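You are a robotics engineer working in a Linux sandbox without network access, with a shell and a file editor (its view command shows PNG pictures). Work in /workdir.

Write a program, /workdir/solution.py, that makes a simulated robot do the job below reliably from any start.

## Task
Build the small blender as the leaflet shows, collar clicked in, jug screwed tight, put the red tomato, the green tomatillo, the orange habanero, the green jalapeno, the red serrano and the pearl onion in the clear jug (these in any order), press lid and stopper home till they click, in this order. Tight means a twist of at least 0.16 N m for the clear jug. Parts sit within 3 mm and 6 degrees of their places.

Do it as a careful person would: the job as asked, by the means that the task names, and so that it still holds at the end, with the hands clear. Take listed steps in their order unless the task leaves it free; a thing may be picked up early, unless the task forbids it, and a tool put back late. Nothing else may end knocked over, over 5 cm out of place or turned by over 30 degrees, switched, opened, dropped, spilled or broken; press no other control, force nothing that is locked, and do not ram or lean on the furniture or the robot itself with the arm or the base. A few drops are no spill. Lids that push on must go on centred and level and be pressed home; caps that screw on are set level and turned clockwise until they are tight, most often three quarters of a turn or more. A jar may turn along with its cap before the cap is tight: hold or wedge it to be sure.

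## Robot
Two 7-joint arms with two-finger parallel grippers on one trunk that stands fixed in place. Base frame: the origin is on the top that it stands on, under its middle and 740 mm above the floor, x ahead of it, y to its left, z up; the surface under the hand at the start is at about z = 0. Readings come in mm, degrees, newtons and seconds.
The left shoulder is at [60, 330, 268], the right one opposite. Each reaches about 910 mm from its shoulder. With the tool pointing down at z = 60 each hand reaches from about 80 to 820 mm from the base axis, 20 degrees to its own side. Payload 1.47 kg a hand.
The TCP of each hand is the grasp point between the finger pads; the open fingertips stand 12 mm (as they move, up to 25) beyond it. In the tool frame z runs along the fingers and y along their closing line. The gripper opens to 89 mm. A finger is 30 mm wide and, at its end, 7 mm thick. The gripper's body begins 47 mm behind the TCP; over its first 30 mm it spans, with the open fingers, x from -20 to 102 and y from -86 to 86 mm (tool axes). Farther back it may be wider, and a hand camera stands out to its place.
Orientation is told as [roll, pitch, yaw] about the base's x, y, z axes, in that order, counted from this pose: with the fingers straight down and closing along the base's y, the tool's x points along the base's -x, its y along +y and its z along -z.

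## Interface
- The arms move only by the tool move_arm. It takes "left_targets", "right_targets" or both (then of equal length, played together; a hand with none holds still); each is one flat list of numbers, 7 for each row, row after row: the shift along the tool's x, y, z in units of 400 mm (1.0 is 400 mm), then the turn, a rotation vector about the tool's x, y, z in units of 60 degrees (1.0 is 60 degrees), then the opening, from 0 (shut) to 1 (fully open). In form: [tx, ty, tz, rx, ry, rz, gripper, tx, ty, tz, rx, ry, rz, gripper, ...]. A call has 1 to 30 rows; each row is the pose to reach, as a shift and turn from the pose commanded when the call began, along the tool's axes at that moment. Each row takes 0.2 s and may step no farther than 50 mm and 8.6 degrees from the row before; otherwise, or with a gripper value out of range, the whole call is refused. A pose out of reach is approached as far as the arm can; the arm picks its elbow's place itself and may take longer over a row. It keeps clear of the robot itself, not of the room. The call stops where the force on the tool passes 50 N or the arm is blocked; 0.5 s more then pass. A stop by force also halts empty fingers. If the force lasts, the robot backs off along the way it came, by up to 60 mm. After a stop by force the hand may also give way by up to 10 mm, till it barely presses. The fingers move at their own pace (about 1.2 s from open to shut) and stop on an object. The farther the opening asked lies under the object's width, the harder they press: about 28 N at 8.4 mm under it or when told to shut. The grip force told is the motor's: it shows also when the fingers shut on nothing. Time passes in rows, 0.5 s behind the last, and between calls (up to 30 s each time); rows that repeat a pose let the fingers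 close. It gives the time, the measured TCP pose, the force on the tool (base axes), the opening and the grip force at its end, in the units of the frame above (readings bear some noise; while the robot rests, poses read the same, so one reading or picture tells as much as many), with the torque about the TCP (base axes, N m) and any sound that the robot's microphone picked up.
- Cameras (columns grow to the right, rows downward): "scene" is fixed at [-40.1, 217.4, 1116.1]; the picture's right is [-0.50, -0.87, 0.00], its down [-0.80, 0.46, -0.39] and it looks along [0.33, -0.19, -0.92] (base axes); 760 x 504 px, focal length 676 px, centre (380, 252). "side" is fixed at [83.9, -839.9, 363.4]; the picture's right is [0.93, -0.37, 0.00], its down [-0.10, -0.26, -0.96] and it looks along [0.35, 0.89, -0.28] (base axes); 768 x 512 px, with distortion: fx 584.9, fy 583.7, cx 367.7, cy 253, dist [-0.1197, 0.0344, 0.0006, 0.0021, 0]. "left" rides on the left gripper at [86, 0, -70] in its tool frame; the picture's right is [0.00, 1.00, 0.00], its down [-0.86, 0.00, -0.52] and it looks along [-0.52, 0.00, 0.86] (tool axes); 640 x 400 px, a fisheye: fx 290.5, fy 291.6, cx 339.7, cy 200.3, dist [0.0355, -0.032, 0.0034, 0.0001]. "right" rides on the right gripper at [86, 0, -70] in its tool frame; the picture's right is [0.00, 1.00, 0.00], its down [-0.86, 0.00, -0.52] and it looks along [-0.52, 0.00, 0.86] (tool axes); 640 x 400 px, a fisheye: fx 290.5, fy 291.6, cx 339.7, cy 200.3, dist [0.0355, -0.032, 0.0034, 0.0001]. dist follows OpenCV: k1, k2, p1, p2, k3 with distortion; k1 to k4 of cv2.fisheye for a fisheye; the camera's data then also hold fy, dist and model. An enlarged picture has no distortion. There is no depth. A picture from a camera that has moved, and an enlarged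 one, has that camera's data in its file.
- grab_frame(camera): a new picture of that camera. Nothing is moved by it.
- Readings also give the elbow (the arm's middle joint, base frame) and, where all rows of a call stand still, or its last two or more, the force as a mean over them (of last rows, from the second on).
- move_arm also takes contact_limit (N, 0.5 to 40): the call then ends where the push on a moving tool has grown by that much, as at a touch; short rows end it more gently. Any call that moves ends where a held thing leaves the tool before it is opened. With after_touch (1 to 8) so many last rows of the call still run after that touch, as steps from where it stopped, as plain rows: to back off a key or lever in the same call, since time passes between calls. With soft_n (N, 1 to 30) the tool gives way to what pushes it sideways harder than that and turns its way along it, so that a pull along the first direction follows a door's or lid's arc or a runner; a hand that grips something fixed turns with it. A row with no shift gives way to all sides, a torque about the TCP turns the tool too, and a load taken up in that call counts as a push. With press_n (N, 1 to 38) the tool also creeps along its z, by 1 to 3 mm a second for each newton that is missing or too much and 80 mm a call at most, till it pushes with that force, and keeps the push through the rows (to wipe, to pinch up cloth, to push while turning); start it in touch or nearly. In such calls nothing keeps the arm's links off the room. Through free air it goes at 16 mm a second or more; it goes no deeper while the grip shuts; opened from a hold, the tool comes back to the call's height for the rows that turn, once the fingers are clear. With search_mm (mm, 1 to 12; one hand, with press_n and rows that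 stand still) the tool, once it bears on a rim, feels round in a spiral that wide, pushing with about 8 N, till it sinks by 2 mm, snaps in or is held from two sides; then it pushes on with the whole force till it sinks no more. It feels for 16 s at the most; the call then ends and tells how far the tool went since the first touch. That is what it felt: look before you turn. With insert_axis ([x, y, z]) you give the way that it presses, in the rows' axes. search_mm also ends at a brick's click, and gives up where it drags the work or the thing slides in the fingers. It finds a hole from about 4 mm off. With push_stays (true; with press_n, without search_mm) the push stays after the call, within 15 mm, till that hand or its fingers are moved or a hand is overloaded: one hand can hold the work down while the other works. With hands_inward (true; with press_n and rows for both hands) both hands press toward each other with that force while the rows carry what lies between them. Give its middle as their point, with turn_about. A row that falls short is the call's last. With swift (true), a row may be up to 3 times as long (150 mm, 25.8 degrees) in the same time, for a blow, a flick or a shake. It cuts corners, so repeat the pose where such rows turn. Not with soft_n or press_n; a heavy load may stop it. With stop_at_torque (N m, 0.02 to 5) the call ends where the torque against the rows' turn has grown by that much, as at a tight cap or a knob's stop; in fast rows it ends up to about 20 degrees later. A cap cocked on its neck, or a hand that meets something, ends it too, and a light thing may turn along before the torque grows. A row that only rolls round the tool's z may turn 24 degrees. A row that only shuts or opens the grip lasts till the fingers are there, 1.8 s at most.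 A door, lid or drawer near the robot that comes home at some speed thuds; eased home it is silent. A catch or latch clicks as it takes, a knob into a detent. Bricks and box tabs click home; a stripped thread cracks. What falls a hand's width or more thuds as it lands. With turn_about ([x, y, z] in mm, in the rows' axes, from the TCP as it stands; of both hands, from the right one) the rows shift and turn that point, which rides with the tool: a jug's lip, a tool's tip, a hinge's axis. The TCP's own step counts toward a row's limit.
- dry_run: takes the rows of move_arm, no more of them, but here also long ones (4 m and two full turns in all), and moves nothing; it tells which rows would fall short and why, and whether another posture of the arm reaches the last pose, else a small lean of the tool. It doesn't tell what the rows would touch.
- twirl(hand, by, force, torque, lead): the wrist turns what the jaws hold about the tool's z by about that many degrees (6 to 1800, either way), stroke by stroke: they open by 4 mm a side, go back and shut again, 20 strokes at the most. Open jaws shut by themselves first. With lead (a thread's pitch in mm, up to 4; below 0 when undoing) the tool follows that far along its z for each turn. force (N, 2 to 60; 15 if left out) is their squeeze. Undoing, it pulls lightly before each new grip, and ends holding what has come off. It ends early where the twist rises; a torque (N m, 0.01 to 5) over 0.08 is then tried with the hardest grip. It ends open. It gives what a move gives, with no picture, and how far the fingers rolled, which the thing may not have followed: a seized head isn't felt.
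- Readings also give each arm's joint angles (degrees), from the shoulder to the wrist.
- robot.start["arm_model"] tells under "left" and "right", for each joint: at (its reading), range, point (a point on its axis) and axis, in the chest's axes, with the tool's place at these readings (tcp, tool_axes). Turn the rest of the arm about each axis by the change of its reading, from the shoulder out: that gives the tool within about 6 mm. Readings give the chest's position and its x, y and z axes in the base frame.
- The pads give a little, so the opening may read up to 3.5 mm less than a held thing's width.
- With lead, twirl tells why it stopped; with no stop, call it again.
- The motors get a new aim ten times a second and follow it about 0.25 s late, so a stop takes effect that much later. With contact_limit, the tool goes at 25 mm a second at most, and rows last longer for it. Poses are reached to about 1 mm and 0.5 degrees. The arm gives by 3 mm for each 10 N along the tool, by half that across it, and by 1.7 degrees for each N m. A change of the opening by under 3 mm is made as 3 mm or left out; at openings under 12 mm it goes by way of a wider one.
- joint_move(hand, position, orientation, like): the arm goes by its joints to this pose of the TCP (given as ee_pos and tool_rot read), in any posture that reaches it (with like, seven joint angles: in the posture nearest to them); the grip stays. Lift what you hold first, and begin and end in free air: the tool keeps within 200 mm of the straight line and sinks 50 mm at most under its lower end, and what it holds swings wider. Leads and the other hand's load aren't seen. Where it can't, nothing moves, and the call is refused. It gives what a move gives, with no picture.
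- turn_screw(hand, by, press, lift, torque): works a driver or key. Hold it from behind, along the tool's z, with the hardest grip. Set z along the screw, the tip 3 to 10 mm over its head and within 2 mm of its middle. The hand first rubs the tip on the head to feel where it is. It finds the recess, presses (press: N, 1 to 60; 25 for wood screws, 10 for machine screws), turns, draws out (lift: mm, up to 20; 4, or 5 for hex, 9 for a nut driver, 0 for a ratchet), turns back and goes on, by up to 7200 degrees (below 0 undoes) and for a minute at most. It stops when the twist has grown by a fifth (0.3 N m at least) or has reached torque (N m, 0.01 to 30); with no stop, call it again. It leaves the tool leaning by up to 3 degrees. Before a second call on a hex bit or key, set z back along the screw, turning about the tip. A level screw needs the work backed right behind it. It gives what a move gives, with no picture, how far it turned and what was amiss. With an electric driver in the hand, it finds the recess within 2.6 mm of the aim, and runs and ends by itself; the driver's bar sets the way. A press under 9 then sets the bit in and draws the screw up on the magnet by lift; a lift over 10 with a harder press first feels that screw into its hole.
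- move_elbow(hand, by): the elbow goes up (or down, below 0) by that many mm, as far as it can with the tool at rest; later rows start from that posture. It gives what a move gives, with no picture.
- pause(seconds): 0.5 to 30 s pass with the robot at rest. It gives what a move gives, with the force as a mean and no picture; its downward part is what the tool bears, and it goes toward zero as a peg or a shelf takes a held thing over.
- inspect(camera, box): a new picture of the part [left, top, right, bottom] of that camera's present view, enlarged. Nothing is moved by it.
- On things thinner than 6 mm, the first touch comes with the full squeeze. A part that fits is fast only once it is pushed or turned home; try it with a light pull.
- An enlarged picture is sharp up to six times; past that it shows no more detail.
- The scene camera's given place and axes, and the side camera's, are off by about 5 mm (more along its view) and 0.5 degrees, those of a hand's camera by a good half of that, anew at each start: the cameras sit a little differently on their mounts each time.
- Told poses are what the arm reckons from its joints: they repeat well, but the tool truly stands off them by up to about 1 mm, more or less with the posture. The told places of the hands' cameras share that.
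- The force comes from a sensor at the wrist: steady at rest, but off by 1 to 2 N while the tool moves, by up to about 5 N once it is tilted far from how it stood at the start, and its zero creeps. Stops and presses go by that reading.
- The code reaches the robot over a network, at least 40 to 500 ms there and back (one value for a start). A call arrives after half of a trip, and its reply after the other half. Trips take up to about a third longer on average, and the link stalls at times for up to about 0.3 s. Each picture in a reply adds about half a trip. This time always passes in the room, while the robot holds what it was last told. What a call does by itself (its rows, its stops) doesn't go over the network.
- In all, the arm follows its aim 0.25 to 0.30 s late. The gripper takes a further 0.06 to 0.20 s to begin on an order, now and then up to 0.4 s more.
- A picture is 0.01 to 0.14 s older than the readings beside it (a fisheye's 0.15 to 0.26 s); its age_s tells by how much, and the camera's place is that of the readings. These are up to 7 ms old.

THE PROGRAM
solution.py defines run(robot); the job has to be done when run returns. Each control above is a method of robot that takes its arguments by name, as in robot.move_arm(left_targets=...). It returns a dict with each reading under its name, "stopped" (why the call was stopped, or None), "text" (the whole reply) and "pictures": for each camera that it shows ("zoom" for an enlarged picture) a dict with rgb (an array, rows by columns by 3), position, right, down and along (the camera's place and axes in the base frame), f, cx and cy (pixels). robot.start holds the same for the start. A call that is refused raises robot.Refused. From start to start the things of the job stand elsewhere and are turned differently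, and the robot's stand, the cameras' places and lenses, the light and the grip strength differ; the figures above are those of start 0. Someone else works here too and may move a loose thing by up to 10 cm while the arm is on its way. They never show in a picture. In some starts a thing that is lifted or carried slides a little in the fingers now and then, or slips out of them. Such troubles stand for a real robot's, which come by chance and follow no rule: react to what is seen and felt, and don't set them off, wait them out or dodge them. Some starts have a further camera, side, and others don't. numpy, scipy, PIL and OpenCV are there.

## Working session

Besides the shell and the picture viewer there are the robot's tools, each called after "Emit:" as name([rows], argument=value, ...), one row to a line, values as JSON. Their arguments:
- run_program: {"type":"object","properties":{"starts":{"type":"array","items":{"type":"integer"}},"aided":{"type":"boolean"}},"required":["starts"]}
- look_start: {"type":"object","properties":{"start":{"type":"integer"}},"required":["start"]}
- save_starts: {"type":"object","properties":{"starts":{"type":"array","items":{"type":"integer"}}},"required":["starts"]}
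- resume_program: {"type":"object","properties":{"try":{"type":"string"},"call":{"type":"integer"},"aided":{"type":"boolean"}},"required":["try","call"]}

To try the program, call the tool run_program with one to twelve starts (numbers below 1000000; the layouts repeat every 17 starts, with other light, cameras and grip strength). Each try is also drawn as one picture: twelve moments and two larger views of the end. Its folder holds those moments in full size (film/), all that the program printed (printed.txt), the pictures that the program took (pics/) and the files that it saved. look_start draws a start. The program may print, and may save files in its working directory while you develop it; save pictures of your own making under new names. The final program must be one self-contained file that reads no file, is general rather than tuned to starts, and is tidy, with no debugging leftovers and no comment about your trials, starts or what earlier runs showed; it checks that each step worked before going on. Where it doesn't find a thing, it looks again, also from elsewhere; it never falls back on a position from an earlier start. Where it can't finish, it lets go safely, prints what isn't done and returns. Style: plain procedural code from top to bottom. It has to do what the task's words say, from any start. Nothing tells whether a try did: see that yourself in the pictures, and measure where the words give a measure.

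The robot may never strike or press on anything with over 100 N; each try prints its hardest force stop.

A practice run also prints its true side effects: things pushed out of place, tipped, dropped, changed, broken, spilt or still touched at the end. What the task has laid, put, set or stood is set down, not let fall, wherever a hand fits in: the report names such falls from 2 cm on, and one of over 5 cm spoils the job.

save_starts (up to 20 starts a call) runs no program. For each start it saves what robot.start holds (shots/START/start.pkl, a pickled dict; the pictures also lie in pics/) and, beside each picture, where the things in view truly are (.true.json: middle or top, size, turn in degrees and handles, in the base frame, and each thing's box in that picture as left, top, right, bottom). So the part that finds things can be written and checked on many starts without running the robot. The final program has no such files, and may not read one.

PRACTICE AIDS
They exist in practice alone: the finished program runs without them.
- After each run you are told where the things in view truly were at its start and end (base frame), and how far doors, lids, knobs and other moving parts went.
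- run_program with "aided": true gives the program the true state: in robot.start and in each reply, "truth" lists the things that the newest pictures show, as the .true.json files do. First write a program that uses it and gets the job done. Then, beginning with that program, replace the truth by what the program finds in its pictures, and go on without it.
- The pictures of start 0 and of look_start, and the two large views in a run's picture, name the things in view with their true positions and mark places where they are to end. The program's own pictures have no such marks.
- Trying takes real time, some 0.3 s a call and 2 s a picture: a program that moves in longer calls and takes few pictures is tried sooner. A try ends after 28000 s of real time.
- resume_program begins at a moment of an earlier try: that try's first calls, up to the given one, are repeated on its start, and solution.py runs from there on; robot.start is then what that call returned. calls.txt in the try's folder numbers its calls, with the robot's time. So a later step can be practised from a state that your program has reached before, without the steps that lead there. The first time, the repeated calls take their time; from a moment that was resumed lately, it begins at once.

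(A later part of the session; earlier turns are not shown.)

```bash
cd /workdir; wc -l src/*.py; ls runs | tail -15; cat src/a_base.py
```

```text
  385 src/a_base.py
   47 src/b_view.py
  213 src/c_edges.py
  118 src/d_spot.py
  224 src/e_sight.py
  143 src/f_pick.py
  255 src/g_place.py
   58 src/h_run.py
 1443 total
036_start9
037_start4
038_start4
039_start0
039_start1
039_start10
039_start11
039_start12
039_start14
039_start2
039_start3
039_start5
039_start6
039_start7
039_start8
"""Builds the small blender, fills it with the vegetables and closes it.

Lengths are in mm, angles in degrees and forces in N. A pose is a 4 x 4 matrix.
A part's own frame has its origin in the middle of its foot and z along its axis.
"""
import cv2
import numpy as np
from scipy import ndimage, optimize
from scipy.spatial.transform import Rotation

HANDS = ("left", "right")
X, Y, Z = np.eye(3)
FULL_OPENING = 88.8
TRAVEL_HEIGHT = 400
TABLE_DEPTH = 715
VEGETABLES = ("tomato", "tomatillo", "onion", "habanero", "jalapeno", "serrano")

# Cylinders round each thing, for keeping clear of it: x of the axis, radius, foot, top.
BULK = {
    "motor": [(0, 80, 0, 50), (0, 62, 0, 92), (0, 38, 0, 104)],
    "collar": [(0, 38, 0, 8), (0, 29, 0, 20)],
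    "rotor": [(0, 24, 0, 20), (0, 7, 0, 37)],
    "gasket": [(0, 24, 0, 4)],
    "jug": [(0, 25, 0, 20), (0, 46, 25, 80), (0, 52, 80, 149), (70, 12, 50, 141), (88, 9, 50, 141)],
    "lid": [(0, 57, 0, 13), (0, 23, 0, 28)],
    "stopper": [(0, 19, 0, 24)],
    "tomato": [(0, 21, 0, 36)],
    "tomatillo": [(0, 19, 0, 31)],
    "onion": [(0, 17, 0, 31)],
    "habanero": [(0, 15, 0, 30)],
    "jalapeno": [(-15, 11, 0, 20), (0, 11, 0, 20), (15, 11, 0, 20)],
    "serrano": [(-17, 9, 0, 16), (0, 9, 0, 16), (17, 9, 0, 16)],
}

state = {}
things = {}


class Trouble(Exception):
    """The job can't be carried on."""


class Slipped(Exception):
    """A hand has lost what it held."""


# ---------------------------------------------------------------- geometry

def unit(vector):
    return vector / np.linalg.norm(vector, axis=-1, keepdims=True)


def wrap(angle, period=360):
    return (angle + period / 2) % period - period / 2


def bearing(vector):
    return np.degrees(np.arctan2(vector[..., 1], vector[..., 0]))


def slant(pose):
    """The angle between a pose's z and the vertical."""
    return np.degrees(np.arccos(np.clip(pose[2, 2], -1, 1)))


def shift(*by):
    pose = np.eye(4)
    pose[:3, 3] = np.hstack(by)
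    return pose


def turn(axis, angle=1):
    pose = np.eye(4)
    pose[:3, :3] = Rotation.from_rotvec(np.multiply(axis, angle), degrees=True).as_matrix()
    return pose


def placed(pose, position):
    return shift(position - pose[:3, 3]) @ pose


def carry(pose, points):
    return np.asarray(points) @ pose[:3, :3].T + pose[:3, 3]


def relative(origin, pose):
    return np.linalg.inv(origin) @ pose


def rotation_of(pose):
    return Rotation.from_matrix(pose[..., :3, :3]).as_rotvec(degrees=True)


def between(start, end, share):
    step = relative(start, end)
    return start @ shift(share * step[:3, 3]) @ turn(rotation_of(step), share)


def downward(heading, pitch=0):
    """Fingers down, the camera's side toward heading; pitch swings the tips to that side."""
    return turn(Z, heading) @ turn(Y, -pitch) @ turn(X, 180)


def tip_reach(opening):
    """How far the fingertips stand beyond the TCP."""
    return np.sqrt(55 ** 2 - (opening / 2 - 8.9) ** 2) - 30


# ---------------------------------------------------------------- robot calls

def call(name, **arguments):
    reply = getattr(state["robot"], name)(**arguments)
    if "left_ee_pos" in reply:
        state["reading"] = reply
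        state["heard"] += str(reply.get("heard") or "")
        if any(load and not has_hold(hand, load[0]) for hand, load in state["held"].items()):
            raise Slipped
    return reply


def other(hand):
    return HANDS[hand == "left"]


def read(hand, name):
    return np.array(state["reading"][f"{hand}_{name}"], float)


def tool(hand):
    pose = shift(read(hand, "ee_pos"))
    angles = Rotation.from_euler("xyz", read(hand, "tool_rot"), degrees=True)
    pose[:3, :3] = angles.as_matrix() @ np.diag([-1.0, 1, -1])
    return pose


def force(hand):
    return read(hand, "mean force" if f"{hand}_mean force" in state["reading"] else "contact_force")


def row(hand, step, opening=None):
    opening = state["opening"][hand] if opening is None else opening
    return [*step[:3, 3] / 400, *rotation_of(step) / 60, np.clip(opening / FULL_OPENING, 0, 1)]


def play(hand, rows, **options):
    """Runs the rows; true if they ran to their end."""
    reply = call("move_arm", **{f"{hand}_targets": np.ravel(rows).tolist()}, **options)
    return not reply["stopped"] and "out of reach" not in reply["text"]


def move(hand, goal, pace=40, hold=0, **options):
    """Moves the tool straight to a pose, at most pace mm a row."""
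    step = relative(tool(hand), goal)
    count = int(max(np.linalg.norm(step[:3, 3]) / pace, np.linalg.norm(rotation_of(step)) / 7)) + 1
    if count + hold > 30:
        halfway = between(tool(hand), goal, 0.5)
        return move(hand, halfway, pace, **options) and move(hand, goal, pace, hold, **options)
    shares = np.minimum(np.arange(1, count + hold + 1) / count, 1)
    return play(hand, [row(hand, between(np.eye(4), step, share)) for share in shares], **options)


def nudge(hand, by, **options):
    return move(hand, shift(by) @ tool(hand), **options)


def settle(hand, goal, within=0.3, pace=15):
    """Moves to a pose and works off what friction in the joints leaves."""
    for _ in range(5):
        if not move(hand, goal, pace, hold=1):
            return False
        if np.linalg.norm(tool(hand)[:3, 3] - goal[:3, 3]) < within:
            break
    return True


def touch(hand, goal, limit=3):
    """Creeps to a pose until the tool meets something; true if it did."""
    for _ in range(8):
        before = tool(hand)[:3, 3]
        if move(hand, goal, 4, contact_limit=limit):
            return False
        if np.linalg.norm(goal[:3, 3] - before) - np.linalg.norm(goal[:3, 3] - tool(hand)[:3, 3]) < 1:
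            break
    return True


def wait(hand, rows=3, **options):
    return play(hand, [row(hand, np.eye(4))] * rows, **options)


def set_opening(hand, opening):
    state["opening"][hand] = opening
    wait(hand, 1)
    return float(read(hand, "grip_width"))


# ---------------------------------------------------------------- planning

def shoulder(hand):
    return np.add(state["arms"][hand]["point"][0], read_chest())


def read_chest():
    return np.array(state["reading"]["chest position"])


def arm_frames(hand, joints):
    """Tool poses, and the joints' places and axes, for an array of postures."""
    arm = state["arms"][hand]
    pose = np.tile(shift(read_chest()), (len(joints), 1, 1))
    points, axes = np.zeros((2, len(joints), 7, 3))
    for i, (point, axis) in enumerate(zip(np.array(arm["point"]), unit(np.array(arm["axis"])))):
        points[:, i] = pose[:, :3, :3] @ point + pose[:, :3, 3]
        axes[:, i] = pose[:, :3, :3] @ axis
        swing = Rotation.from_rotvec(np.outer(joints[:, i] - arm["at"][i], axis), degrees=True)
        pose[:, :3, :3] = pose[:, :3, :3] @ swing.as_matrix()
        pose[:, :3, 3] = points[:, i] - pose[:, :3, :3] @ point
    end = shift(arm["tcp"])
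    end[:3, :3] = np.transpose(arm["tool_axes"])
    return pose @ end, points, axes


def plain_postures(hand, poses):
    """Elbow-up postures from which to start the search for the poses."""
    side = 1 if hand == "right" else -1
    azimuth = bearing(poses[:, :3, 3] - 200 * poses[:, :3, 2] - shoulder(hand))
    heading = np.degrees(np.arctan2(poses[:, 1, 0] + poses[:, 0, 1], poses[:, 0, 0] - poses[:, 1, 1]))
    joints = np.tile([0.0, 0, 0, 110, 0, 70, 0], (len(poses), 1))
    joints[:, 0] = side * azimuth
    joints[:, 6] = np.clip(side * wrap(azimuth - heading), -160, 160)
    return joints


def solve_postures(hand, poses, joints):
    """Damped inverse kinematics; gives the postures and how far each misses its pose."""
    low, high = np.transpose(state["arms"][hand]["range"])
    for count in range(24):
        now, points, axes = arm_frames(hand, joints)
        miss = np.hstack([poses[:, :3, 3] - now[:, :3, 3], 3.5 * rotation_of(poses @ np.linalg.inv(now))])
        size = np.linalg.norm(miss, axis=1)
        effect = np.dstack([np.cross(axes, now[:, None, :3, 3] - points), 200 * axes])
        inverse = effect @ np.linalg.inv(effect.transpose(0, 2, 1) @ effect + 100 * np.eye(6))
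        relax = np.radians(joints) * [0, 0, -0.3, 0, -0.1, 0, 0] * (count < 16)
        wanted = miss * np.minimum(1, 150 / (size + 1e-6))[:, None] - np.einsum("nj,njk->nk", relax, effect)
        joints = np.clip(joints + np.degrees(relax + np.einsum("njk,nk->nj", inverse, wanted)), low + 3, high - 3)
    return joints, size


def load_balls(hand):
    """Balls round what a hand holds, in its tool's frame."""
    if not state["held"][hand]:
        return np.zeros((0, 4))
    name, held = state["held"][hand]
    return np.array([(*carry(held, (x, 0, (foot + top) / 2)), max(radius, (top - foot) / 2))
                     for x, radius, foot, top in BULK[name]])


def hand_balls(opening):
    """Balls round the fingers, the gripper, its camera and the wrist: x, y, z, radius."""
    tip, half = tip_reach(opening), opening / 2
    balls = [(x, half + 3.5, tip - 4, 4) for x in (-11, 0, 11)]
    balls += [(x, half + 7, tip - z, 8) for x in (-7, 7) for z in (20, 36)]
    balls += [(0, 41 + 0.31 * opening, z, 17) for z in (-42, -68)] + [(0, 18, -92, 38)]
    balls += [(x, -y, z, radius) for x, y, z, radius in balls]
    return np.array(balls + [(85, 0, -78, 27), (50, 0, -110, 22), (0, 0, -150, 46), (0, 0, -205, 50)])


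def clearance(balls, ignore=()):
    """The least gap between each set of balls and the table or the things on it."""
    centres, radii = balls[..., :3], balls[..., 3]
    gaps = np.where(radii > 5, np.minimum(centres[..., 2], TABLE_DEPTH - centres[..., 0]), np.inf)
    for name in things.keys() - set(ignore):
        x, y, z = np.moveaxis(carry(np.linalg.inv(things[name]), centres), -1, 0)
        if name == "leaflet":
            gaps = np.minimum(gaps, np.max([0.58 * z - 0.81 * x, abs(y) - 220, z - 265], axis=0) - 10)
        for middle, radius, foot, top in BULK.get(name, []):
            out, over = np.hypot(x - middle, y) - radius, np.maximum(z - top, foot - z)
            gap = np.hypot(np.maximum(out, 0), np.maximum(over, 0)) + np.minimum(np.maximum(out, over), 0)
            gaps = np.minimum(gaps, gap)
    return (gaps - radii).min(-1)


def above(hand, pose, height=TRAVEL_HEIGHT):
    """The pose raised to travelling height, at a distance from the shoulder that suits the arm."""
    outward = (pose[:3, 3] - 200 * pose[:3, 2] - shoulder(hand)) * [1, 1, 0]
    distance = np.linalg.norm(outward)
    inward = outward * (np.clip(distance, 260, 560) / distance - 1)
    return shift(inward + Z * max(0, height - pose[2, 3])) @ pose


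def option(hand, path, opening, cost=0, **notes):
    return dict(hand=hand, path=path, opening=opening, cost=cost + state["handicap"][hand], **notes)


def rank(options, ignore=()):
    """Sorts ways through a path of poses by posture and clearance, and drops those that won't do."""
    for hand in HANDS:
        own = [way for way in options if way["hand"] == hand]
        if not own:
            continue
        paths = np.array([way["path"] for way in own])
        balls = np.array([hand_balls(way["opening"]) for way in own])
        low, high = np.transpose(state["arms"][hand]["range"])
        joints = plain_postures(hand, paths[:, 0])
        worst, tightest = np.zeros(len(own)), np.full(len(own), np.inf)
        for i, poses in enumerate(paths.transpose(1, 0, 2, 3)):
            joints, miss = solve_postures(hand, poses, joints)
            if i == 0:
                first = joints
            points = arm_frames(hand, joints)[1]
            centres = np.einsum("nij,nbj->nbi", poses[:, :3, :3], balls[..., :3]) + poses[:, None, :3, 3]
            arm = [share * points[:, 3] + (1 - share) * points[:, 4] for share in (0, 0.3, 0.6, 1)]
            body = np.dstack([centres, balls[..., 3]])
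            whole = np.hstack([body, np.dstack([np.stack(arm, 1), np.full((len(own), 4), 58)])])
            from_base = (body[..., :3] - shoulder(hand))
            from_base[..., 2] = np.maximum(from_base[..., 2] - 60, 0)
            base_gap = (np.linalg.norm(from_base, axis=-1) - body[..., 3]).min(1) - 70
            tightest = np.min([tightest, clearance(whole, ignore), base_gap], axis=0)
            margin = np.minimum(joints - low, high - joints)
            stretch = np.linalg.norm(points[:, 4] - shoulder(hand), axis=1)
            strain = ((np.maximum(14 - margin, 0) / 6) ** 2).sum(1) + (np.maximum(stretch - 520, 0) / 70) ** 2
            strain += (joints[:, 2] / 35) ** 2 + (joints[:, 4] / 100) ** 2 + (joints[:, 6] / 85) ** 4
            strain += (np.maximum(20 - joints[:, 5], 0) / 20) ** 2
            worst = np.maximum(worst, np.where(miss < 1.5, strain, np.inf))
        for way, strain, gap, joints in zip(own, worst, tightest, first):
            way["joints"] = joints
            way["total"] = way["cost"] + strain + (max(18 - gap, 0) / 6) ** 2 if gap > 0 else np.inf
    return sorted((way for way in options if way["total"] < np.inf), key=lambda way: way["total"])


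def rise(hand, height=TRAVEL_HEIGHT):
    """Goes up to travelling height, the first stretch straight."""
    if tool(hand)[2, 3] < height - 60:
        nudge(hand, Z * min(110, height - 60 - tool(hand)[2, 3]))
    if tool(hand)[2, 3] < height - 25:
        move(hand, above(hand, tool(hand), height))


def swing(hand, pose, joints):
    """Goes by the joints to a pose in free air; false if the way isn't clear or the robot can't."""
    poses = arm_frames(hand, np.linspace(read(hand, "joint angles"), joints, 12)[1:-1])[0]
    balls = np.vstack([hand_balls(state["opening"][hand]), load_balls(hand)])
    if min(clearance(np.hstack([carry(on_way, balls[:, :3]), balls[:, 3:]])) for on_way in poses) < 15:
        return False
    angles = Rotation.from_matrix(pose[:3, :3] @ np.diag([-1.0, 1, -1])).as_euler("xyz", degrees=True)
    try:
        call("joint_move", hand=hand, position=pose[:3, 3].tolist(), orientation=angles.tolist(), like=joints.tolist())
    except state["robot"].Refused:
        return False
    return np.linalg.norm(tool(hand)[:3, 3] - pose[:3, 3]) < 10


def park(hand):
    """Takes a hand out to its own side, clear of the work."""
    heading = 40 if hand == "left" else -40
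    pose = placed(downward(heading), shoulder(hand) + carry(turn(Z, heading), [310, 0, 130]))
    if np.linalg.norm(tool(hand)[:3, 3] - pose[:3, 3]) > 30:
        rise(hand)
        swing(hand, pose, solve_postures(hand, pose[None], plain_postures(hand, pose[None]))[0][0])


def reaches(hand, path):
    """Asks the robot whether the hand gets through the path from where it is."""
    rows = [row(hand, relative(tool(hand), pose)) for pose in path]
    reply = call("dry_run", **{f"{hand}_targets": np.ravel(rows).tolist()})
    return not reply.get(f"{hand} hand would fall short")


def start_on(options, ignore=()):
    """Brings a hand to the start of the best way that the robot can follow, and gives that way."""
    for way in rank(options, ignore)[:8]:
        hand = way["hand"]
        park(other(hand))
        rise(hand, min(TRAVEL_HEIGHT, way["path"][0][2, 3]))
        if swing(hand, way["path"][0], way["joints"]) and (len(way["path"]) == 1 or reaches(hand, way["path"][1:])):
            return way
    return None


def begin(robot):
    things.clear()
    state.update(robot=robot, reading=robot.start, arms=robot.start["arm_model"], heard="", built=["motor"],
                 leads={}, missed=[], held=dict.fromkeys(HANDS), handicap=dict.fromkeys(HANDS, 0),
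                 opening=dict.fromkeys(HANDS, FULL_OPENING), mount=dict.fromkeys(HANDS, np.eye(4)))
    state["lens"] = {hand: as_view(robot.start["pictures"][hand], hand) for hand in HANDS}
```

```bash
cd /workdir; cat src/f_pick.py src/h_run.py
```

```text
# ---------------------------------------------------------------- picking up

# How high on a thing the fingertips go, its width there, and the opening to come with.
GRIPS = {
    "collar": (13, 58, 72), "rotor": (26, 13, 30), "gasket": (0, 5.7, 14), "jug": (0, 9.3, 36),
    "lid": (14, 45.3, 62), "stopper": (13, 37, 54), "tomato": (9, 42, 60), "tomatillo": (7, 37, 56),
    "onion": (7, 34, 54), "habanero": (5, 29, 50), "jalapeno": (1, 22, 44), "serrano": (1, 18, 40),
}


def grips(name):
    """The tool poses, in a thing's frame, by which it can be held, each with a cost."""
    height, width, _ = GRIPS[name]
    if name == "jug":
        return [(turn(Z, around) @ shift(48, 0, 149) @ turn(Y, 6.5) @ shift(0, 0, -4) @ turn(X, lean) @ downward(heading),
                 ((abs(lean) - 45) / 10) ** 2 + 3 * (lean * heading > 0))
                for around in range(40, 321, 10) for lean in (-55, -45, -35, 35, 45, 55) for heading in (90, -90)]
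    if name == "gasket":
        return [(turn(Z, heading) @ shift(-3, side * 21.3, 3) @ downward(0, 28) @ shift(12, 0, 3 - tip_reach(width)), 0)
                for heading in range(0, 360, 15) for side in (1, -1)]
    headings = (0, 180) if name in ("collar", "jalapeno", "serrano") else range(0, 360, 15)
    return [(shift(0, 0, height + 0.2 * abs(pitch)) @ downward(heading, pitch) @ shift(0, 0, -tip_reach(width)),
             (pitch / 4) ** 2) for heading in headings for pitch in (0, -10, 10, -20, 20)]


def way_in(name, grip):
    """The poses through which the tool comes to a grip: to look from, just short of it, and the grip."""
    pose = things[name] @ grip
    near = pose @ shift(0, 0, -45) if name == "jug" else shift(22 * things[name][:3, 2]) @ pose
    return [shift(0, 0, 80 if name == "jug" else 48) @ near, near, pose]


def ways_to_grip(name):
    """The ways to a thing, dearer where the hand would then have a hard time at the blender."""
    choices = [(grip, cost) for grip, cost in grips(name) if (things[name] @ grip)[2, 2] < -0.35]
    options = []
    for hand in HANDS:
        for grip, cost in choices:
            path = way_in(name, grip)
            options.append(option(hand, [above(hand, path[0]), *path], GRIPS[name][2], cost, grip=grip))
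    options = rank(options, [name])
    options = [way for hand in HANDS for way in [way for way in options if way["hand"] == hand][:6]]
    for way in options:
        onward = rank(ways_to_seat(name, way["hand"], np.linalg.inv(way["grip"])), [name, *state["built"]])
        way["cost"] += onward[0]["total"] if onward else np.inf
    return options


def squeeze_gently(hand, width):
    """Closes on soft food by small steps until it is just held."""
    width += 2.5
    for _ in range(14):
        state["opening"][hand] = width
        play(hand, [row(hand, np.eye(4), width + 5), row(hand, np.eye(4))])
        pressure = read(hand, "grasp_force")
        if pressure > 3.5:
            break
        width -= 1.3 if pressure < 0.7 else max(0.4, (4.5 - pressure) / 2.8)


def has_hold(hand, name):
    if name in VEGETABLES:
        return read(hand, "grasp_force") > 1
    return abs(read(hand, "grip_width") - GRIPS[name][1]) < (4.5 if name == "jug" else 3)


def take(name, hand, grip):
    """From above a thing, goes down, grips it and lifts it; true if the hand then has it."""
    height, width, opening = GRIPS[name]
    set_opening(hand, opening)
    _, near, pose = way_in(name, grip)
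    if not settle(hand, near, 0.5):
        return False
    if name in VEGETABLES:
        touch(hand, shift(0, 0, -height - 16) @ pose)
        ground = tool(hand)[2, 3] - pose[2, 3] + 8 + height + tip_reach(width) - tip_reach(opening)
        if ground > 13:
            return False
        move(hand, shift(0, 0, ground - 8) @ pose, hold=1)
        squeeze_gently(hand, width)
    else:
        if touch(hand, pose) and np.linalg.norm(tool(hand)[:3, 3] - pose[:3, 3]) > (8 if name == "jug" else 2.5):
            return False
        set_opening(hand, 0)
    if not has_hold(hand, name):
        return False
    state["origin"] = tool(hand)
    state["held"][hand] = name, relative(tool(hand), things.pop(name))
    nudge(hand, 25 * Z, pace=8)
    nudge(hand, 100 * Z, pace=25)
    return True


def let_go(hand, opening):
    state["held"][hand] = None
    set_opening(hand, opening)


def back_off(name, hand):
    """Lets go of a thing, or of nothing after a miss, and takes the hand up."""
    let_go(hand, GRIPS[name][2])
    withdraw(hand)


def withdraw(hand):
    """Backs the empty hand out along its fingers and opens it in free air."""
    move(hand, tool(hand) @ shift(0, 0, -60), 15)
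    rise(hand)
    set_opening(hand, FULL_OPENING)


def pick_up(name):
    """Finds a thing and lifts it; gives the hand that holds it."""
    for _ in range(6):
        locate(name)
        way = start_on(ways_to_grip(name), [name])
        if not way:
            continue
        hand = way["hand"]
        if move(hand, way["path"][1]) and sight_closely(name, hand):
            grip = min((grip for grip, _ in grips(name)),
                       key=lambda grip: np.linalg.norm((things[name] @ grip - way["path"][-1]) * [50, 50, 50, 1]))
            if take(name, hand, grip):
                return hand
        state["missed"].append((name, middle_of(name)))
        back_off(name, hand)
    raise Trouble(f"the {name} couldn't be picked up")


def put_back(hand):
    """Sets what a hand still holds down where it came from."""
    name, held = state["held"][hand]
    hover = shift(0, 0, 40) @ state["origin"]
    try:
        if start_on([option(hand, [above(hand, hover), hover], GRIPS[name][1])]):
            move(hand, hover)
        touch(hand, placed(tool(hand), [*tool(hand)[:2, 3], state["origin"][2, 3] - 5]))
    except Slipped:
        print(f"The {name} slipped out of the hand.")
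    things[name] = state["origin"] @ held
    back_off(name, hand)


# ---------------------------------------------------------------- the job

def fit_collar():
    press_home("collar", put_in("collar"), 97, 6)


def fit_rotor():
    withdraw(put_in("rotor"))


def fit_gasket():
    hand = put_in("gasket")
    nudge(hand, 40 * Z, pace=8)
    withdraw(hand)
    for aside in 0, 25, -25, 45, -45, 0:
        pose = sight_gasket(hand)
        if slant(pose) < 6 and pose[2, 3] < 102.5:
            return
        hand = tamp_gasket(pose, aside)
    raise Trouble("the gasket wouldn't lie flat")


def fit_jug():
    withdraw(put_in("jug"))
    screw_tight()


def add_vegetable(name):
    withdraw(put_in(name))


def fit_lid():
    press_home("lid", put_in("lid"), 260, 62)


def fit_stopper():
    press_home("stopper", put_in("stopper"), 290, 6)


def run(robot):
    begin(robot)
    steps = [("looking the table over", get_bearings), ("clicking the collar in", fit_collar),
             ("setting the rotor in", fit_rotor), ("laying the gasket in", fit_gasket), ("screwing the jug on", fit_jug),
             *((f"putting the {name} in", lambda name=name: add_vegetable(name)) for name in VEGETABLES),
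             ("pressing the lid home", fit_lid), ("pressing the stopper home", fit_stopper)]
    try:
        while steps:
            steps[0][1]()
            steps.pop(0)
        print("The blender is built, filled and closed.")
    except (Trouble, robot.Refused) as trouble:
        print(f"Stopped because {trouble}. Not done: {', '.join(what for what, _ in steps)}.")
    for hand in HANDS:
        if state["held"][hand]:
            put_back(hand)
        park(hand)
```

```bash
cd /workdir; cat src/g_place.py
```

```text
# ---------------------------------------------------------------- setting in place

# Heights over the table of a part's foot: when let go, when just clear of its seat, and while it is lined up.
SEATS = {"collar": (93, 106, 135), "rotor": (86, 104, 135), "gasket": (112, 128, 148), "jug": (109, 116, 140),
         "lid": (247, 257, 315), "stopper": (266, 278, 305)}
RIM_HEIGHT = 254


def seat_for(name, held, yaw):
    """The tool's pose when a thing is where it is to be let go.

    The fingers don't fit into the collar, so the gasket's free side is dipped down to its seat.
    """
    if name in VEGETABLES:
        return shift(axis_point(RIM_HEIGHT - 29)) @ downward(yaw)
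    centre = axis_point(SEATS[name][0])
    pose = shift(centre) @ turn(Z, yaw + bearing(things["motor"][:3, 0])) @ np.linalg.inv(held)
    if name == "gasket":
        free = unit(pose[:3, 1] * [1, 1, 0]) * np.sign(held[1, 3])
        pose = shift(centre - 22.7 * free) @ turn(np.cross(Z, free), 13) @ shift(24 * free - centre) @ pose
    return pose


def orbited(pose, by):
    centre = axis_point(pose[2, 3])
    return shift(centre) @ turn(Z, by) @ shift(-centre) @ pose


def ways_to_seat(name, hand, held):
    options = []
    for yaw in (0, 180) if name == "collar" else range(0, 360, 15):
        pose = seat_for(name, held, yaw)
        hover = shift(0, 0, 90 if name in VEGETABLES else SEATS[name][2] - SEATS[name][0]) @ pose
        path = [above(hand, hover), hover, pose] + [orbited(pose, by) for by in (-35, -70) if name == "jug"]
        options.append(option(hand, path, GRIPS[name][1], yaw=yaw))
    return options


def bring(name, hand, checked):
    """Carries a thing over its seat and gives the tool's pose for letting it go; None if the blender isn't there.

    With checked, the other hand has just measured the blender, so it may be hidden from this one.
    """
    way = start_on(ways_to_seat(name, hand, state["held"][hand][1]), state["built"])
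    before = axis_point(0)
    if not way or not (sight_blender(hand, 110) or checked) or np.linalg.norm(axis_point(0) - before) > 5:
        return None
    if not move(hand, way["path"][1]) or not (sight_blender(hand, 5) or checked):
        return None
    if name not in VEGETABLES:
        sight_load(hand)
    return seat_for(name, state["held"][hand][1], way["yaw"])


def feel_in(name, hand, height):
    """Slides a part round a widening spiral under a light push until the tool has sunk below that height."""
    axes, centre = tool(hand)[:3, :3], carry(np.linalg.inv(tool(hand)), axis_point(SEATS[name][0]))
    angles = np.arange(73) * np.pi / 6
    offsets = 0.1 * angles[:, None] * np.transpose([np.cos(angles), np.sin(angles), 0 * angles]) @ axes
    wiggles = 7 * np.sin(0.8 * angles) * (name == "collar")
    for first in range(0, 72, 6):
        if tool(hand)[2, 3] < height:
            break
        rows = [row(hand, shift(offsets[i] - offsets[first]) @ turn(axes[2], wiggles[i] - wiggles[first]))
                for i in range(first + 1, first + 7)]
        play(hand, rows, turn_about=centre.tolist(), insert_axis=(-axes[2]).tolist(), press_n=2, soft_n=3)
    return tool(hand)[2, 3] < height


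def lower(name, hand, goal):
    """Lowers a thing into its place, feeling for the way in if it lands on an edge; true once it is in."""
    if name in VEGETABLES:
        move(hand, shift(0, 0, 60) @ goal)
        touch(hand, goal, 4)
        return tool(hand)[2, 3] < goal[2, 3] + 15
    rest, clear, _ = SEATS[name]
    state["heard"] = ""
    settle(hand, shift(0, 0, clear - rest) @ goal)
    if not touch(hand, shift(0, 0, -6) @ goal):
        return False
    if name == "gasket":
        return tool(hand)[2, 3] < goal[2, 3] + 5
    if not feel_in(name, hand, goal[2, 3] + (1.7 if name == "jug" else 2.5)):
        return False
    return name != "jug" or catch_thread(hand)


def release(name, hand):
    """Lets go of a thing that is in its place."""
    if name in VEGETABLES:
        let_go(hand, state["opening"][hand] + 6)
    else:
        yaw = bearing((tool(hand) @ state["held"][hand][1])[:3, 0])
        things[name] = shift(axis_point(SEATS[name][0] - 1)) @ turn(Z, yaw)
        nudge(hand, 0.5 * Z)
        let_go(hand, GRIPS[name][1] + {"gasket": 3.5, "jug": 22}.get(name, 11))
    state["built"].append(name)


def put_in(name):
    """Takes a thing to its place in the blender and lets go of it there; gives the hand, still at that place."""
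    for _ in range(5):
        try:
            hand = pick_up(name)
            for attempt in range(3):
                if attempt:
                    find_blender([other(hand)])
                goal = bring(name, hand, attempt > 0)
                if goal is not None and lower(name, hand, goal):
                    release(name, hand)
                    return hand
            put_back(hand)
        except Slipped:
            hand = next(hand for hand in HANDS if state["held"][hand])
            fall = (tool(hand) @ state["held"][hand][1])[:2, 3]
            if name in VEGETABLES and np.linalg.norm(fall - axis_point(0)[:2]) < 25:
                release(name, hand)
                return hand
            state["leads"][name] = [np.array([*place, 20]) for place in (fall, state["origin"][:2, 3])]
            back_off(name, hand)
    raise Trouble(f"the {name} didn't get into its place")


def sight_gasket(hand):
    """Looks into the collar and gives the gasket's pose."""
    for aside in 0, 50, -50:
        view = look_at(axis_point(100), [hand], 170, aside, 5) and sight_blender(hand, 8)
        if view:
            hanging = [shift(axis_point(106)) @ tilt @ shift(0, 0, -2) for tilt in tipped(12, 8)[1:]]
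            pose, support = measure("gasket", [shift(axis_point(100)), *hanging], view, 1.5, 1.5)
            if support > 0.3:
                return pose
        else:
            find_blender([hand])
    raise Trouble("the gasket doesn't show in the collar")


def tamp_gasket(pose, aside):
    """Presses the raised side of a hanging gasket down with the corner of one fingertip; gives the hand."""
    raised = bearing(-pose[:3, 2]) + aside
    tips = [shift(axis_point(103)) @ turn(Z, raised - side * 90) @ shift(-2.5, side * 29.5, 0) @ downward(0, 35)
            @ shift(15, 0, -tip_reach(12)) for side in (1, -1)]
    way = start_on([option(hand, [above(hand, tip), shift(0, 0, 40) @ tip, tip], 12) for hand in HANDS for tip in tips],
                   state["built"])
    if not way:
        raise Trouble("the gasket hangs out of reach")
    hand, (_, over, tip) = way["hand"], way["path"]
    set_opening(hand, 12)
    move(hand, over)
    settle(hand, shift(0, 0, 15) @ tip)
    touch(hand, tip, 8)
    move(hand, over, 8)
    withdraw(hand)
    return hand


def press_home(name, hand, height, opening):
    """Presses a part's face at that height down with the fingertips, harder step by step, until it clicks."""
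    heading = bearing(tool(hand)[:3, 0])
    nudge(hand, 30 * Z, pace=10)
    set_opening(hand, opening)
    for off in 0, 40, -40:
        pose = shift(axis_point(height + tip_reach(opening))) @ downward(heading + off)
        move(hand, shift(0, 0, 28) @ pose)
        settle(hand, shift(0, 0, 8) @ pose)
        touch(hand, shift(0, 0, -2) @ pose)
        for push in range(6, 37, 5):
            wait(hand, 4, press_n=push, soft_n=2)
            if "snap" in state["heard"] or "click" in state["heard"]:
                return withdraw(hand)
        nudge(hand, 28 * Z, pace=5)
    raise Trouble(f"the {name} didn't click home")


# ---------------------------------------------------------------- screwing the jug on

def twist(hand):
    """The torque with which the jug resists a clockwise turn, in N m, plus the sensor's offset."""
    lever = (tool(hand)[:3, 3] - axis_point(RIM_HEIGHT)) / 1000
    return (read(hand, "ft_torque") + np.cross(lever, force(hand)))[2]


def orbit(hand, by, **options):
    """Turns the held jug about its axis while pressing it down lightly; gives how far the hand turned."""
    start = tool(hand)
    up, count = start[2, :3], int(abs(by) / 4.01) + 1
    rows = [row(hand, turn(up, by * min(i / count, 1))) for i in range(1, count + 4)]
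    centre = carry(np.linalg.inv(start), axis_point(112))
    play(hand, rows, turn_about=centre.tolist(), insert_axis=(-up).tolist(), press_n=2, **options)
    return rotation_of(tool(hand) @ np.linalg.inv(start))[2]


def catch_thread(hand):
    """Gives the jug a first part turn and tries it with a light pull; true if the thread holds it."""
    turned = sum(orbit(hand, -20, soft_n=2, stop_at_torque=0.2) for _ in range(3))
    pose = tool(hand)
    if touch(hand, shift(0, 0, 7) @ pose, 4):
        move(hand, pose, 2, hold=1)
        return True
    move(hand, orbited(tool(hand), -turned / 2))
    move(hand, orbited(tool(hand), -turned / 2))
    return False


def rim_pinch(around, heading):
    return things["jug"] @ turn(Z, around) @ shift(49.8, 0, 147.3) @ turn(Y, 5) @ downward(heading)


def stroke(hand):
    """Pinches the jug's wall and turns it clockwise as far as the arm goes; true once it is tight.

    It is tight when the twist is well over what is asked and grows no more, as the motor unit begins to turn along.
    """
    wait(hand)
    offset, rest, turned, twists = twist(hand), force(hand), 0, [0]
    if not 3 < set_opening(hand, 0) < 9:
        return False
    while turned < (130 if twists[-1] < 0.1 else 160) and len(twists) < 45:
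        if twists[-1] < 0.1 and np.linalg.norm((force(hand) - rest)[:2]) > 3:
            wait(hand, 4, soft_n=1)
        by = orbit(hand, -10 if twists[-1] < 0.1 else -3)
        things["jug"] = shift(0, 0, max(by / 55, 104 - things["jug"][2, 3])) @ orbited(things["jug"], by)
        turned -= by
        twists.append(twist(hand) - offset)
        if min(twists[-2:]) > 0.38 or (min(twists[-4:]) > 0.22 and twists[-1] < twists[-4] + 0.03):
            return True
    return False


def screw_tight():
    """Turns the jug clockwise by its rim, stroke by stroke, until the twist shows that it is tight."""
    for _ in range(7):
        options = []
        for around in range(40, 321, 20):
            for heading in 90, -90:
                pose = rim_pinch(around, heading)
                path = [shift(0, 0, 70) @ pose, *(orbited(pose, -by) for by in range(0, 141, 35))]
                options += [option(hand, [above(hand, path[0]), *path], 30, pinch=(around, heading)) for hand in HANDS]
        way = start_on(options, state["built"])
        hand, before = way and way["hand"], axis_point(0)
        if not (way and sight_blender(hand, 110) and np.linalg.norm(axis_point(0) - before) < 10
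                and move(hand, way["path"][1]) and sight_blender(hand, 8)):
            find_blender(HANDS)
            continue
        set_opening(hand, 30)
        settle(hand, shift(0, 0, 25) @ rim_pinch(*way["pinch"]), 0.6)
        tight = not touch(hand, rim_pinch(*way["pinch"])) and stroke(hand)
        set_opening(hand, 30)
        withdraw(hand)
        if tight:
            things["jug"][2, 3] = 104
            return
    raise Trouble("the jug didn't come tight")
```

```bash
cd /workdir; cat src/e_sight.py
```

```text
# ---------------------------------------------------------------- measuring things where they lie

def tipped(angle, count):
    """No tilt, and a tilt by that angle in each of count directions."""
    return [np.eye(4)] + [turn(carry(turn(Z, way), X), angle) for way in np.arange(count) * 360 / count]


def resting_poses(name, place):
    """The poses in which a part may rest at a spotted place."""
    x, y = place[:2, 3]
    if name == "jug":
        return [shift(x, y, 54) @ turn(Z, bearing(place[:3, 0]) + yaw) @ turn(Y, lean) @ turn(Z, roll) @ shift(0, 0, -75)
                for yaw in range(-15, 16, 3) for lean in (85, 90) for roll in (-60, 60)]
    feet, tilts = {"motor": ((0, -6, 6), tipped(0, 0)), "rotor": ((7,), tipped(30, 12)),
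                   "gasket": ((16, 8, 0), tipped(0, 0))}.get(name, ((8, 0), tipped(7, 6)))
    return [shift(x, y, foot + 12) @ tilt @ shift(0, 0, -12) for tilt in tilts for foot in feet]


def measure(name, poses, view, reach=15, rise=4):
    """A part's pose from its edges, starting from the first and the likeliest of the poses, and its support."""
    lean = {"motor": 0.3, "blender": 0.3, "collar": 4, "rotor": 4, "gasket": 3, "jug": 3}.get(name, 1.5)
    spread = [3, 3, rise, lean, lean, 6 if name == "jug" else 0.01]
    coarse = 1.6 if name == "jug" else 1
    starts = [search_edges(name, pose, view, reach * coarse, max(1.5, reach / 30) * coarse) for pose in poses]
    starts = starts[:1] + sorted(starts[1:], key=lambda start: -start[0])[:7]
    fits = [fit_edges(name, pose, view, spread, 2.5 * coarse) for _, pose in starts]
    pose, support = max(fits, key=lambda fit: fit[1] - 0.008 * min(slant(fit[0]), 10))
    if name == "collar":
        pose = pose @ turn(Z, tab_direction(pose, view))
    return pose, support


def tab_direction(pose, view):
    """The collar's turn at which its tabs show by their edges and by having the colour of its rim."""
    def colours(points):
        return sample(softened(view, 1.3), project(view, carry(pose, points)))

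    rim = np.median(colours(np.insert(oval(27), 2, 20, axis=1)[None]), axis=(0, 1))
    tabs = [(x, y, 7) for x in (-35, -32, 32, 35) for y in (-2, 2)]
    differences = colours([carry(turn(Z, yaw), tabs) for yaw in range(180)]) - rim
    alike = np.exp(-3 * np.linalg.norm(differences - 0.8 * differences.mean(-1, keepdims=True), axis=-1)).mean(1)
    edges = np.prod([find_slots(edge, pose, view) for edge in ("tab left", "tab right", "tab end")], axis=0)
    return np.argmax(np.cbrt(edges) * alike)


def middle_of(name):
    return carry(things[name], Z * {"motor": 92, "jug": 75}.get(name, 12))


def breadth(name):
    return 100 if name == "jug" else max(x + radius for x, radius, _, _ in BULK[name])


def borne_out(name, support):
    return support > {"motor": 0.6, "jug": 0.38}.get(name, 0.5)


def promise(name, score, place):
    """A spotted place's score, less where the blender stands or where the thing was missed before."""
    misses = sum(thing == name and np.linalg.norm(point[:2] - place[:2, 3]) < 25 for thing, point in state["missed"])
    on_blender = name != "motor" and "motor" in things and np.linalg.norm(place[:2, 3] - things["motor"][:2, 3]) < 65
    return score - 0.1 * misses - on_blender


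def sight(name, hand, point, reach, least=0.5):
    """Looks for a loose thing within reach of a point, from where the hand is; true if it was found."""
    view = close_view(hand, point, reach + breadth(name) + 15)
    found = [(promise(name, score, place) - np.linalg.norm(place[:2, 3] - point[:2]) / 1000, place)
             for score, place in spot(name, [view], point, reach)]
    for score, place in sorted(found, key=lambda item: -item[0])[:3]:
        if score < least:
            break
        if name in VEGETABLES:
            things[name] = placed(place, [*place[:2, 3], 8])
            return True
        pose, support = measure(name, resting_poses(name, place), view)
        if borne_out(name, support):
            things[name] = pose
            return True
    return False


def sight_closely(name, hand):
    """Measures a thing from just above it; false if it isn't where it was."""
    if name in VEGETABLES:
        return sight(name, hand, middle_of(name), 15, 0.35)
    view = close_view(hand, middle_of(name), breadth(name) + 22)
    others = [] if name == "jug" else resting_poses(name, shift(middle_of(name)))
    pose, support = measure(name, [things[name], *others], view, 7)
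    if borne_out(name, support):
        things[name] = pose
    return borne_out(name, support)


def look_at(point, hands, distance, aside=0, lean=15):
    """Takes one of the hands to where its camera looks steeply down on a point; gives that hand."""
    options = [option(hand, [viewpoint(point, bearing(point - shoulder(hand)) + off, pitch, distance)], FULL_OPENING,
                      ((off - aside) / 40) ** 2 + ((pitch - lean) / 10) ** 2 + np.linalg.norm(point - shoulder(hand)) / 200)
               for hand in hands for off in range(-90, 91, 15) for pitch in (-5, 5, 15, 25)]
    way = start_on(options)
    return way and way["hand"]


def survey(aside=0):
    """Looks over the whole table and notes, for each loose thing, the places where it may lie."""
    views = []
    for hand, side in zip(HANDS, (1, -1)):
        for x, y in (390, 430), (210, 470), (270, 90):
            if look_at(np.array([x, side * y + aside, 0.0]), [hand], 540, aside):
                views.append(wide_view(hand))
    for name in LOOKS.keys() - set(state["built"][1:]):
        found = spot(name, views, np.array([360, -60]), np.array([290, 760]))
        state["leads"][name] = [place[:3, 3] for score, place in found if promise(name, score, place) > 0.4]
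        if found and name not in things:
            place = found[0][1]
            things[name] = resting_poses(name, place)[0] if name in MODELS else place


def locate(name):
    """Finds a loose thing: where it was last seen, where else it may be, and then by searching the table afresh."""
    for aside in 0, 50, -50:
        if aside:
            survey(aside)
        points = [middle_of(name)] if name in things and not aside else []
        points += [lead for lead in state["leads"][name][:4] if all(np.linalg.norm(lead - point) > 60 for point in points)]
        for point in points:
            hand = look_at(point, HANDS, 420, aside)
            if hand and sight(name, hand, point, 110):
                return
    raise Trouble(f"the {name} wasn't found")


def calibrate(hand):
    """Finds how a camera truly sits on its hand, by viewing the motor from three sides; true if it worked."""
    centre = middle_of("motor")
    outward = bearing(centre - shoulder(hand))
    options = []
    for lean in 0, 10, 20, -10:
        tilt = shift(centre) @ turn(carry(turn(Z, outward), Y), -lean) @ shift(-centre)
        for spread in 100, 80, 60:
            for off in -30, 0, 30:
                path = [tilt @ viewpoint(centre, outward + off + side * spread, 0, 155) for side in (-1, 0, 1)]
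                options.append(option(hand, [above(hand, path[0]), *path], FULL_OPENING, abs(lean) / 8 + (100 - spread) / 8))
    way = start_on(options)
    views, poses, mount = [], [], state["mount"][hand]
    for pose in way["path"][1:] if way else []:
        move(hand, pose)
        views.append(close_view(hand, centre, 80))
        pose, support = measure("motor", resting_poses("motor", shift(centre)), views[-1])
        if not borne_out("motor", support):
            return False
        poses.append(pose)
    if not way or solve_mount(views, poses) > 0.8:
        state["mount"][hand] = mount
        return False
    poses = [measure("motor", [shift(*centre[:2], 0)], view)[0] for view in views]
    slots = sum(find_slots("slots", pose, view) for pose, view in zip(poses, views))
    things["motor"] = shift(*np.mean(poses, axis=0)[:2, 3], 0) @ turn(Z, slots.argmax())
    return True


def get_bearings():
    """Finds the things and sets both cameras right."""
    for hand in HANDS:
        rise(hand)
    survey()
    locate("motor")
    for hand in HANDS:
        for _ in range(3):
            if calibrate(hand):
                break
            locate("motor")
        else:
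            state["handicap"][hand] = 50
    locate("jug")


def axis_point(height):
    return np.array([*things["motor"][:2, 3], height])


def sight_blender(hand, reach):
    """Measures the blender within reach of where it stood, and moves its parts there; gives the picture, if it shows."""
    MODELS["blender"] = blender_model()
    top, tall = MODELS["blender"]["rings"][0][1], "jug" in state["built"]
    view = close_view(hand, axis_point(top - 30 * tall), 70 + 25 * tall + reach)
    starts = [things["motor"], search_edges("blender", things["motor"], view, reach, 2.5)[1]]
    pose, support = measure("blender", starts, view, 4.5, 0.7)
    if support < 0.45:
        return None
    by = carry(pose, Z * top) - axis_point(top)
    if reach < 20 or np.linalg.norm(by[:2]) > 3:
        things.update({part: shift(by[:2], 0) @ things[part] for part in state["built"] if part in things})
    return view


def find_blender(hands):
    """Looks for the blender with one of the hands, which are empty, and measures it from close by; gives that hand."""
    height = 200 if "jug" in state["built"] else 100
    for aside in 0, 50, -50:
        hand = look_at(axis_point(height), hands, 360, aside)
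        if hand and sight_blender(hand, 120):
            if "collar" not in state["built"]:
                found = calibrate(hand)
            else:
                found = look_at(axis_point(height), [hand], height + 70, aside) and sight_blender(hand, 8)
            if found:
                return hand
    raise Trouble("the blender wasn't found again")


def sight_load(hand):
    """Measures how a part lies in the fingers."""
    name, held = state["held"][hand]
    view = close_view(hand, carry(tool(hand) @ held, Z * (75 if name == "jug" else 12)), breadth(name) + 20)
    starts = [view["tool"] @ held, *(search_edges(name, shift(0, 0, -sunk) @ view["tool"] @ held, view, 15, 1.5)[1]
                                     for sunk in (0, 4, 8))]
    pose, support = measure(name, starts, view, 3, 2)
    if support > 0.35:
        if name == "collar":
            pose = pose @ turn(Z, -rotation_of(relative(view["tool"] @ held, pose))[2])
        state["held"][hand] = name, relative(view["tool"], pose)
```

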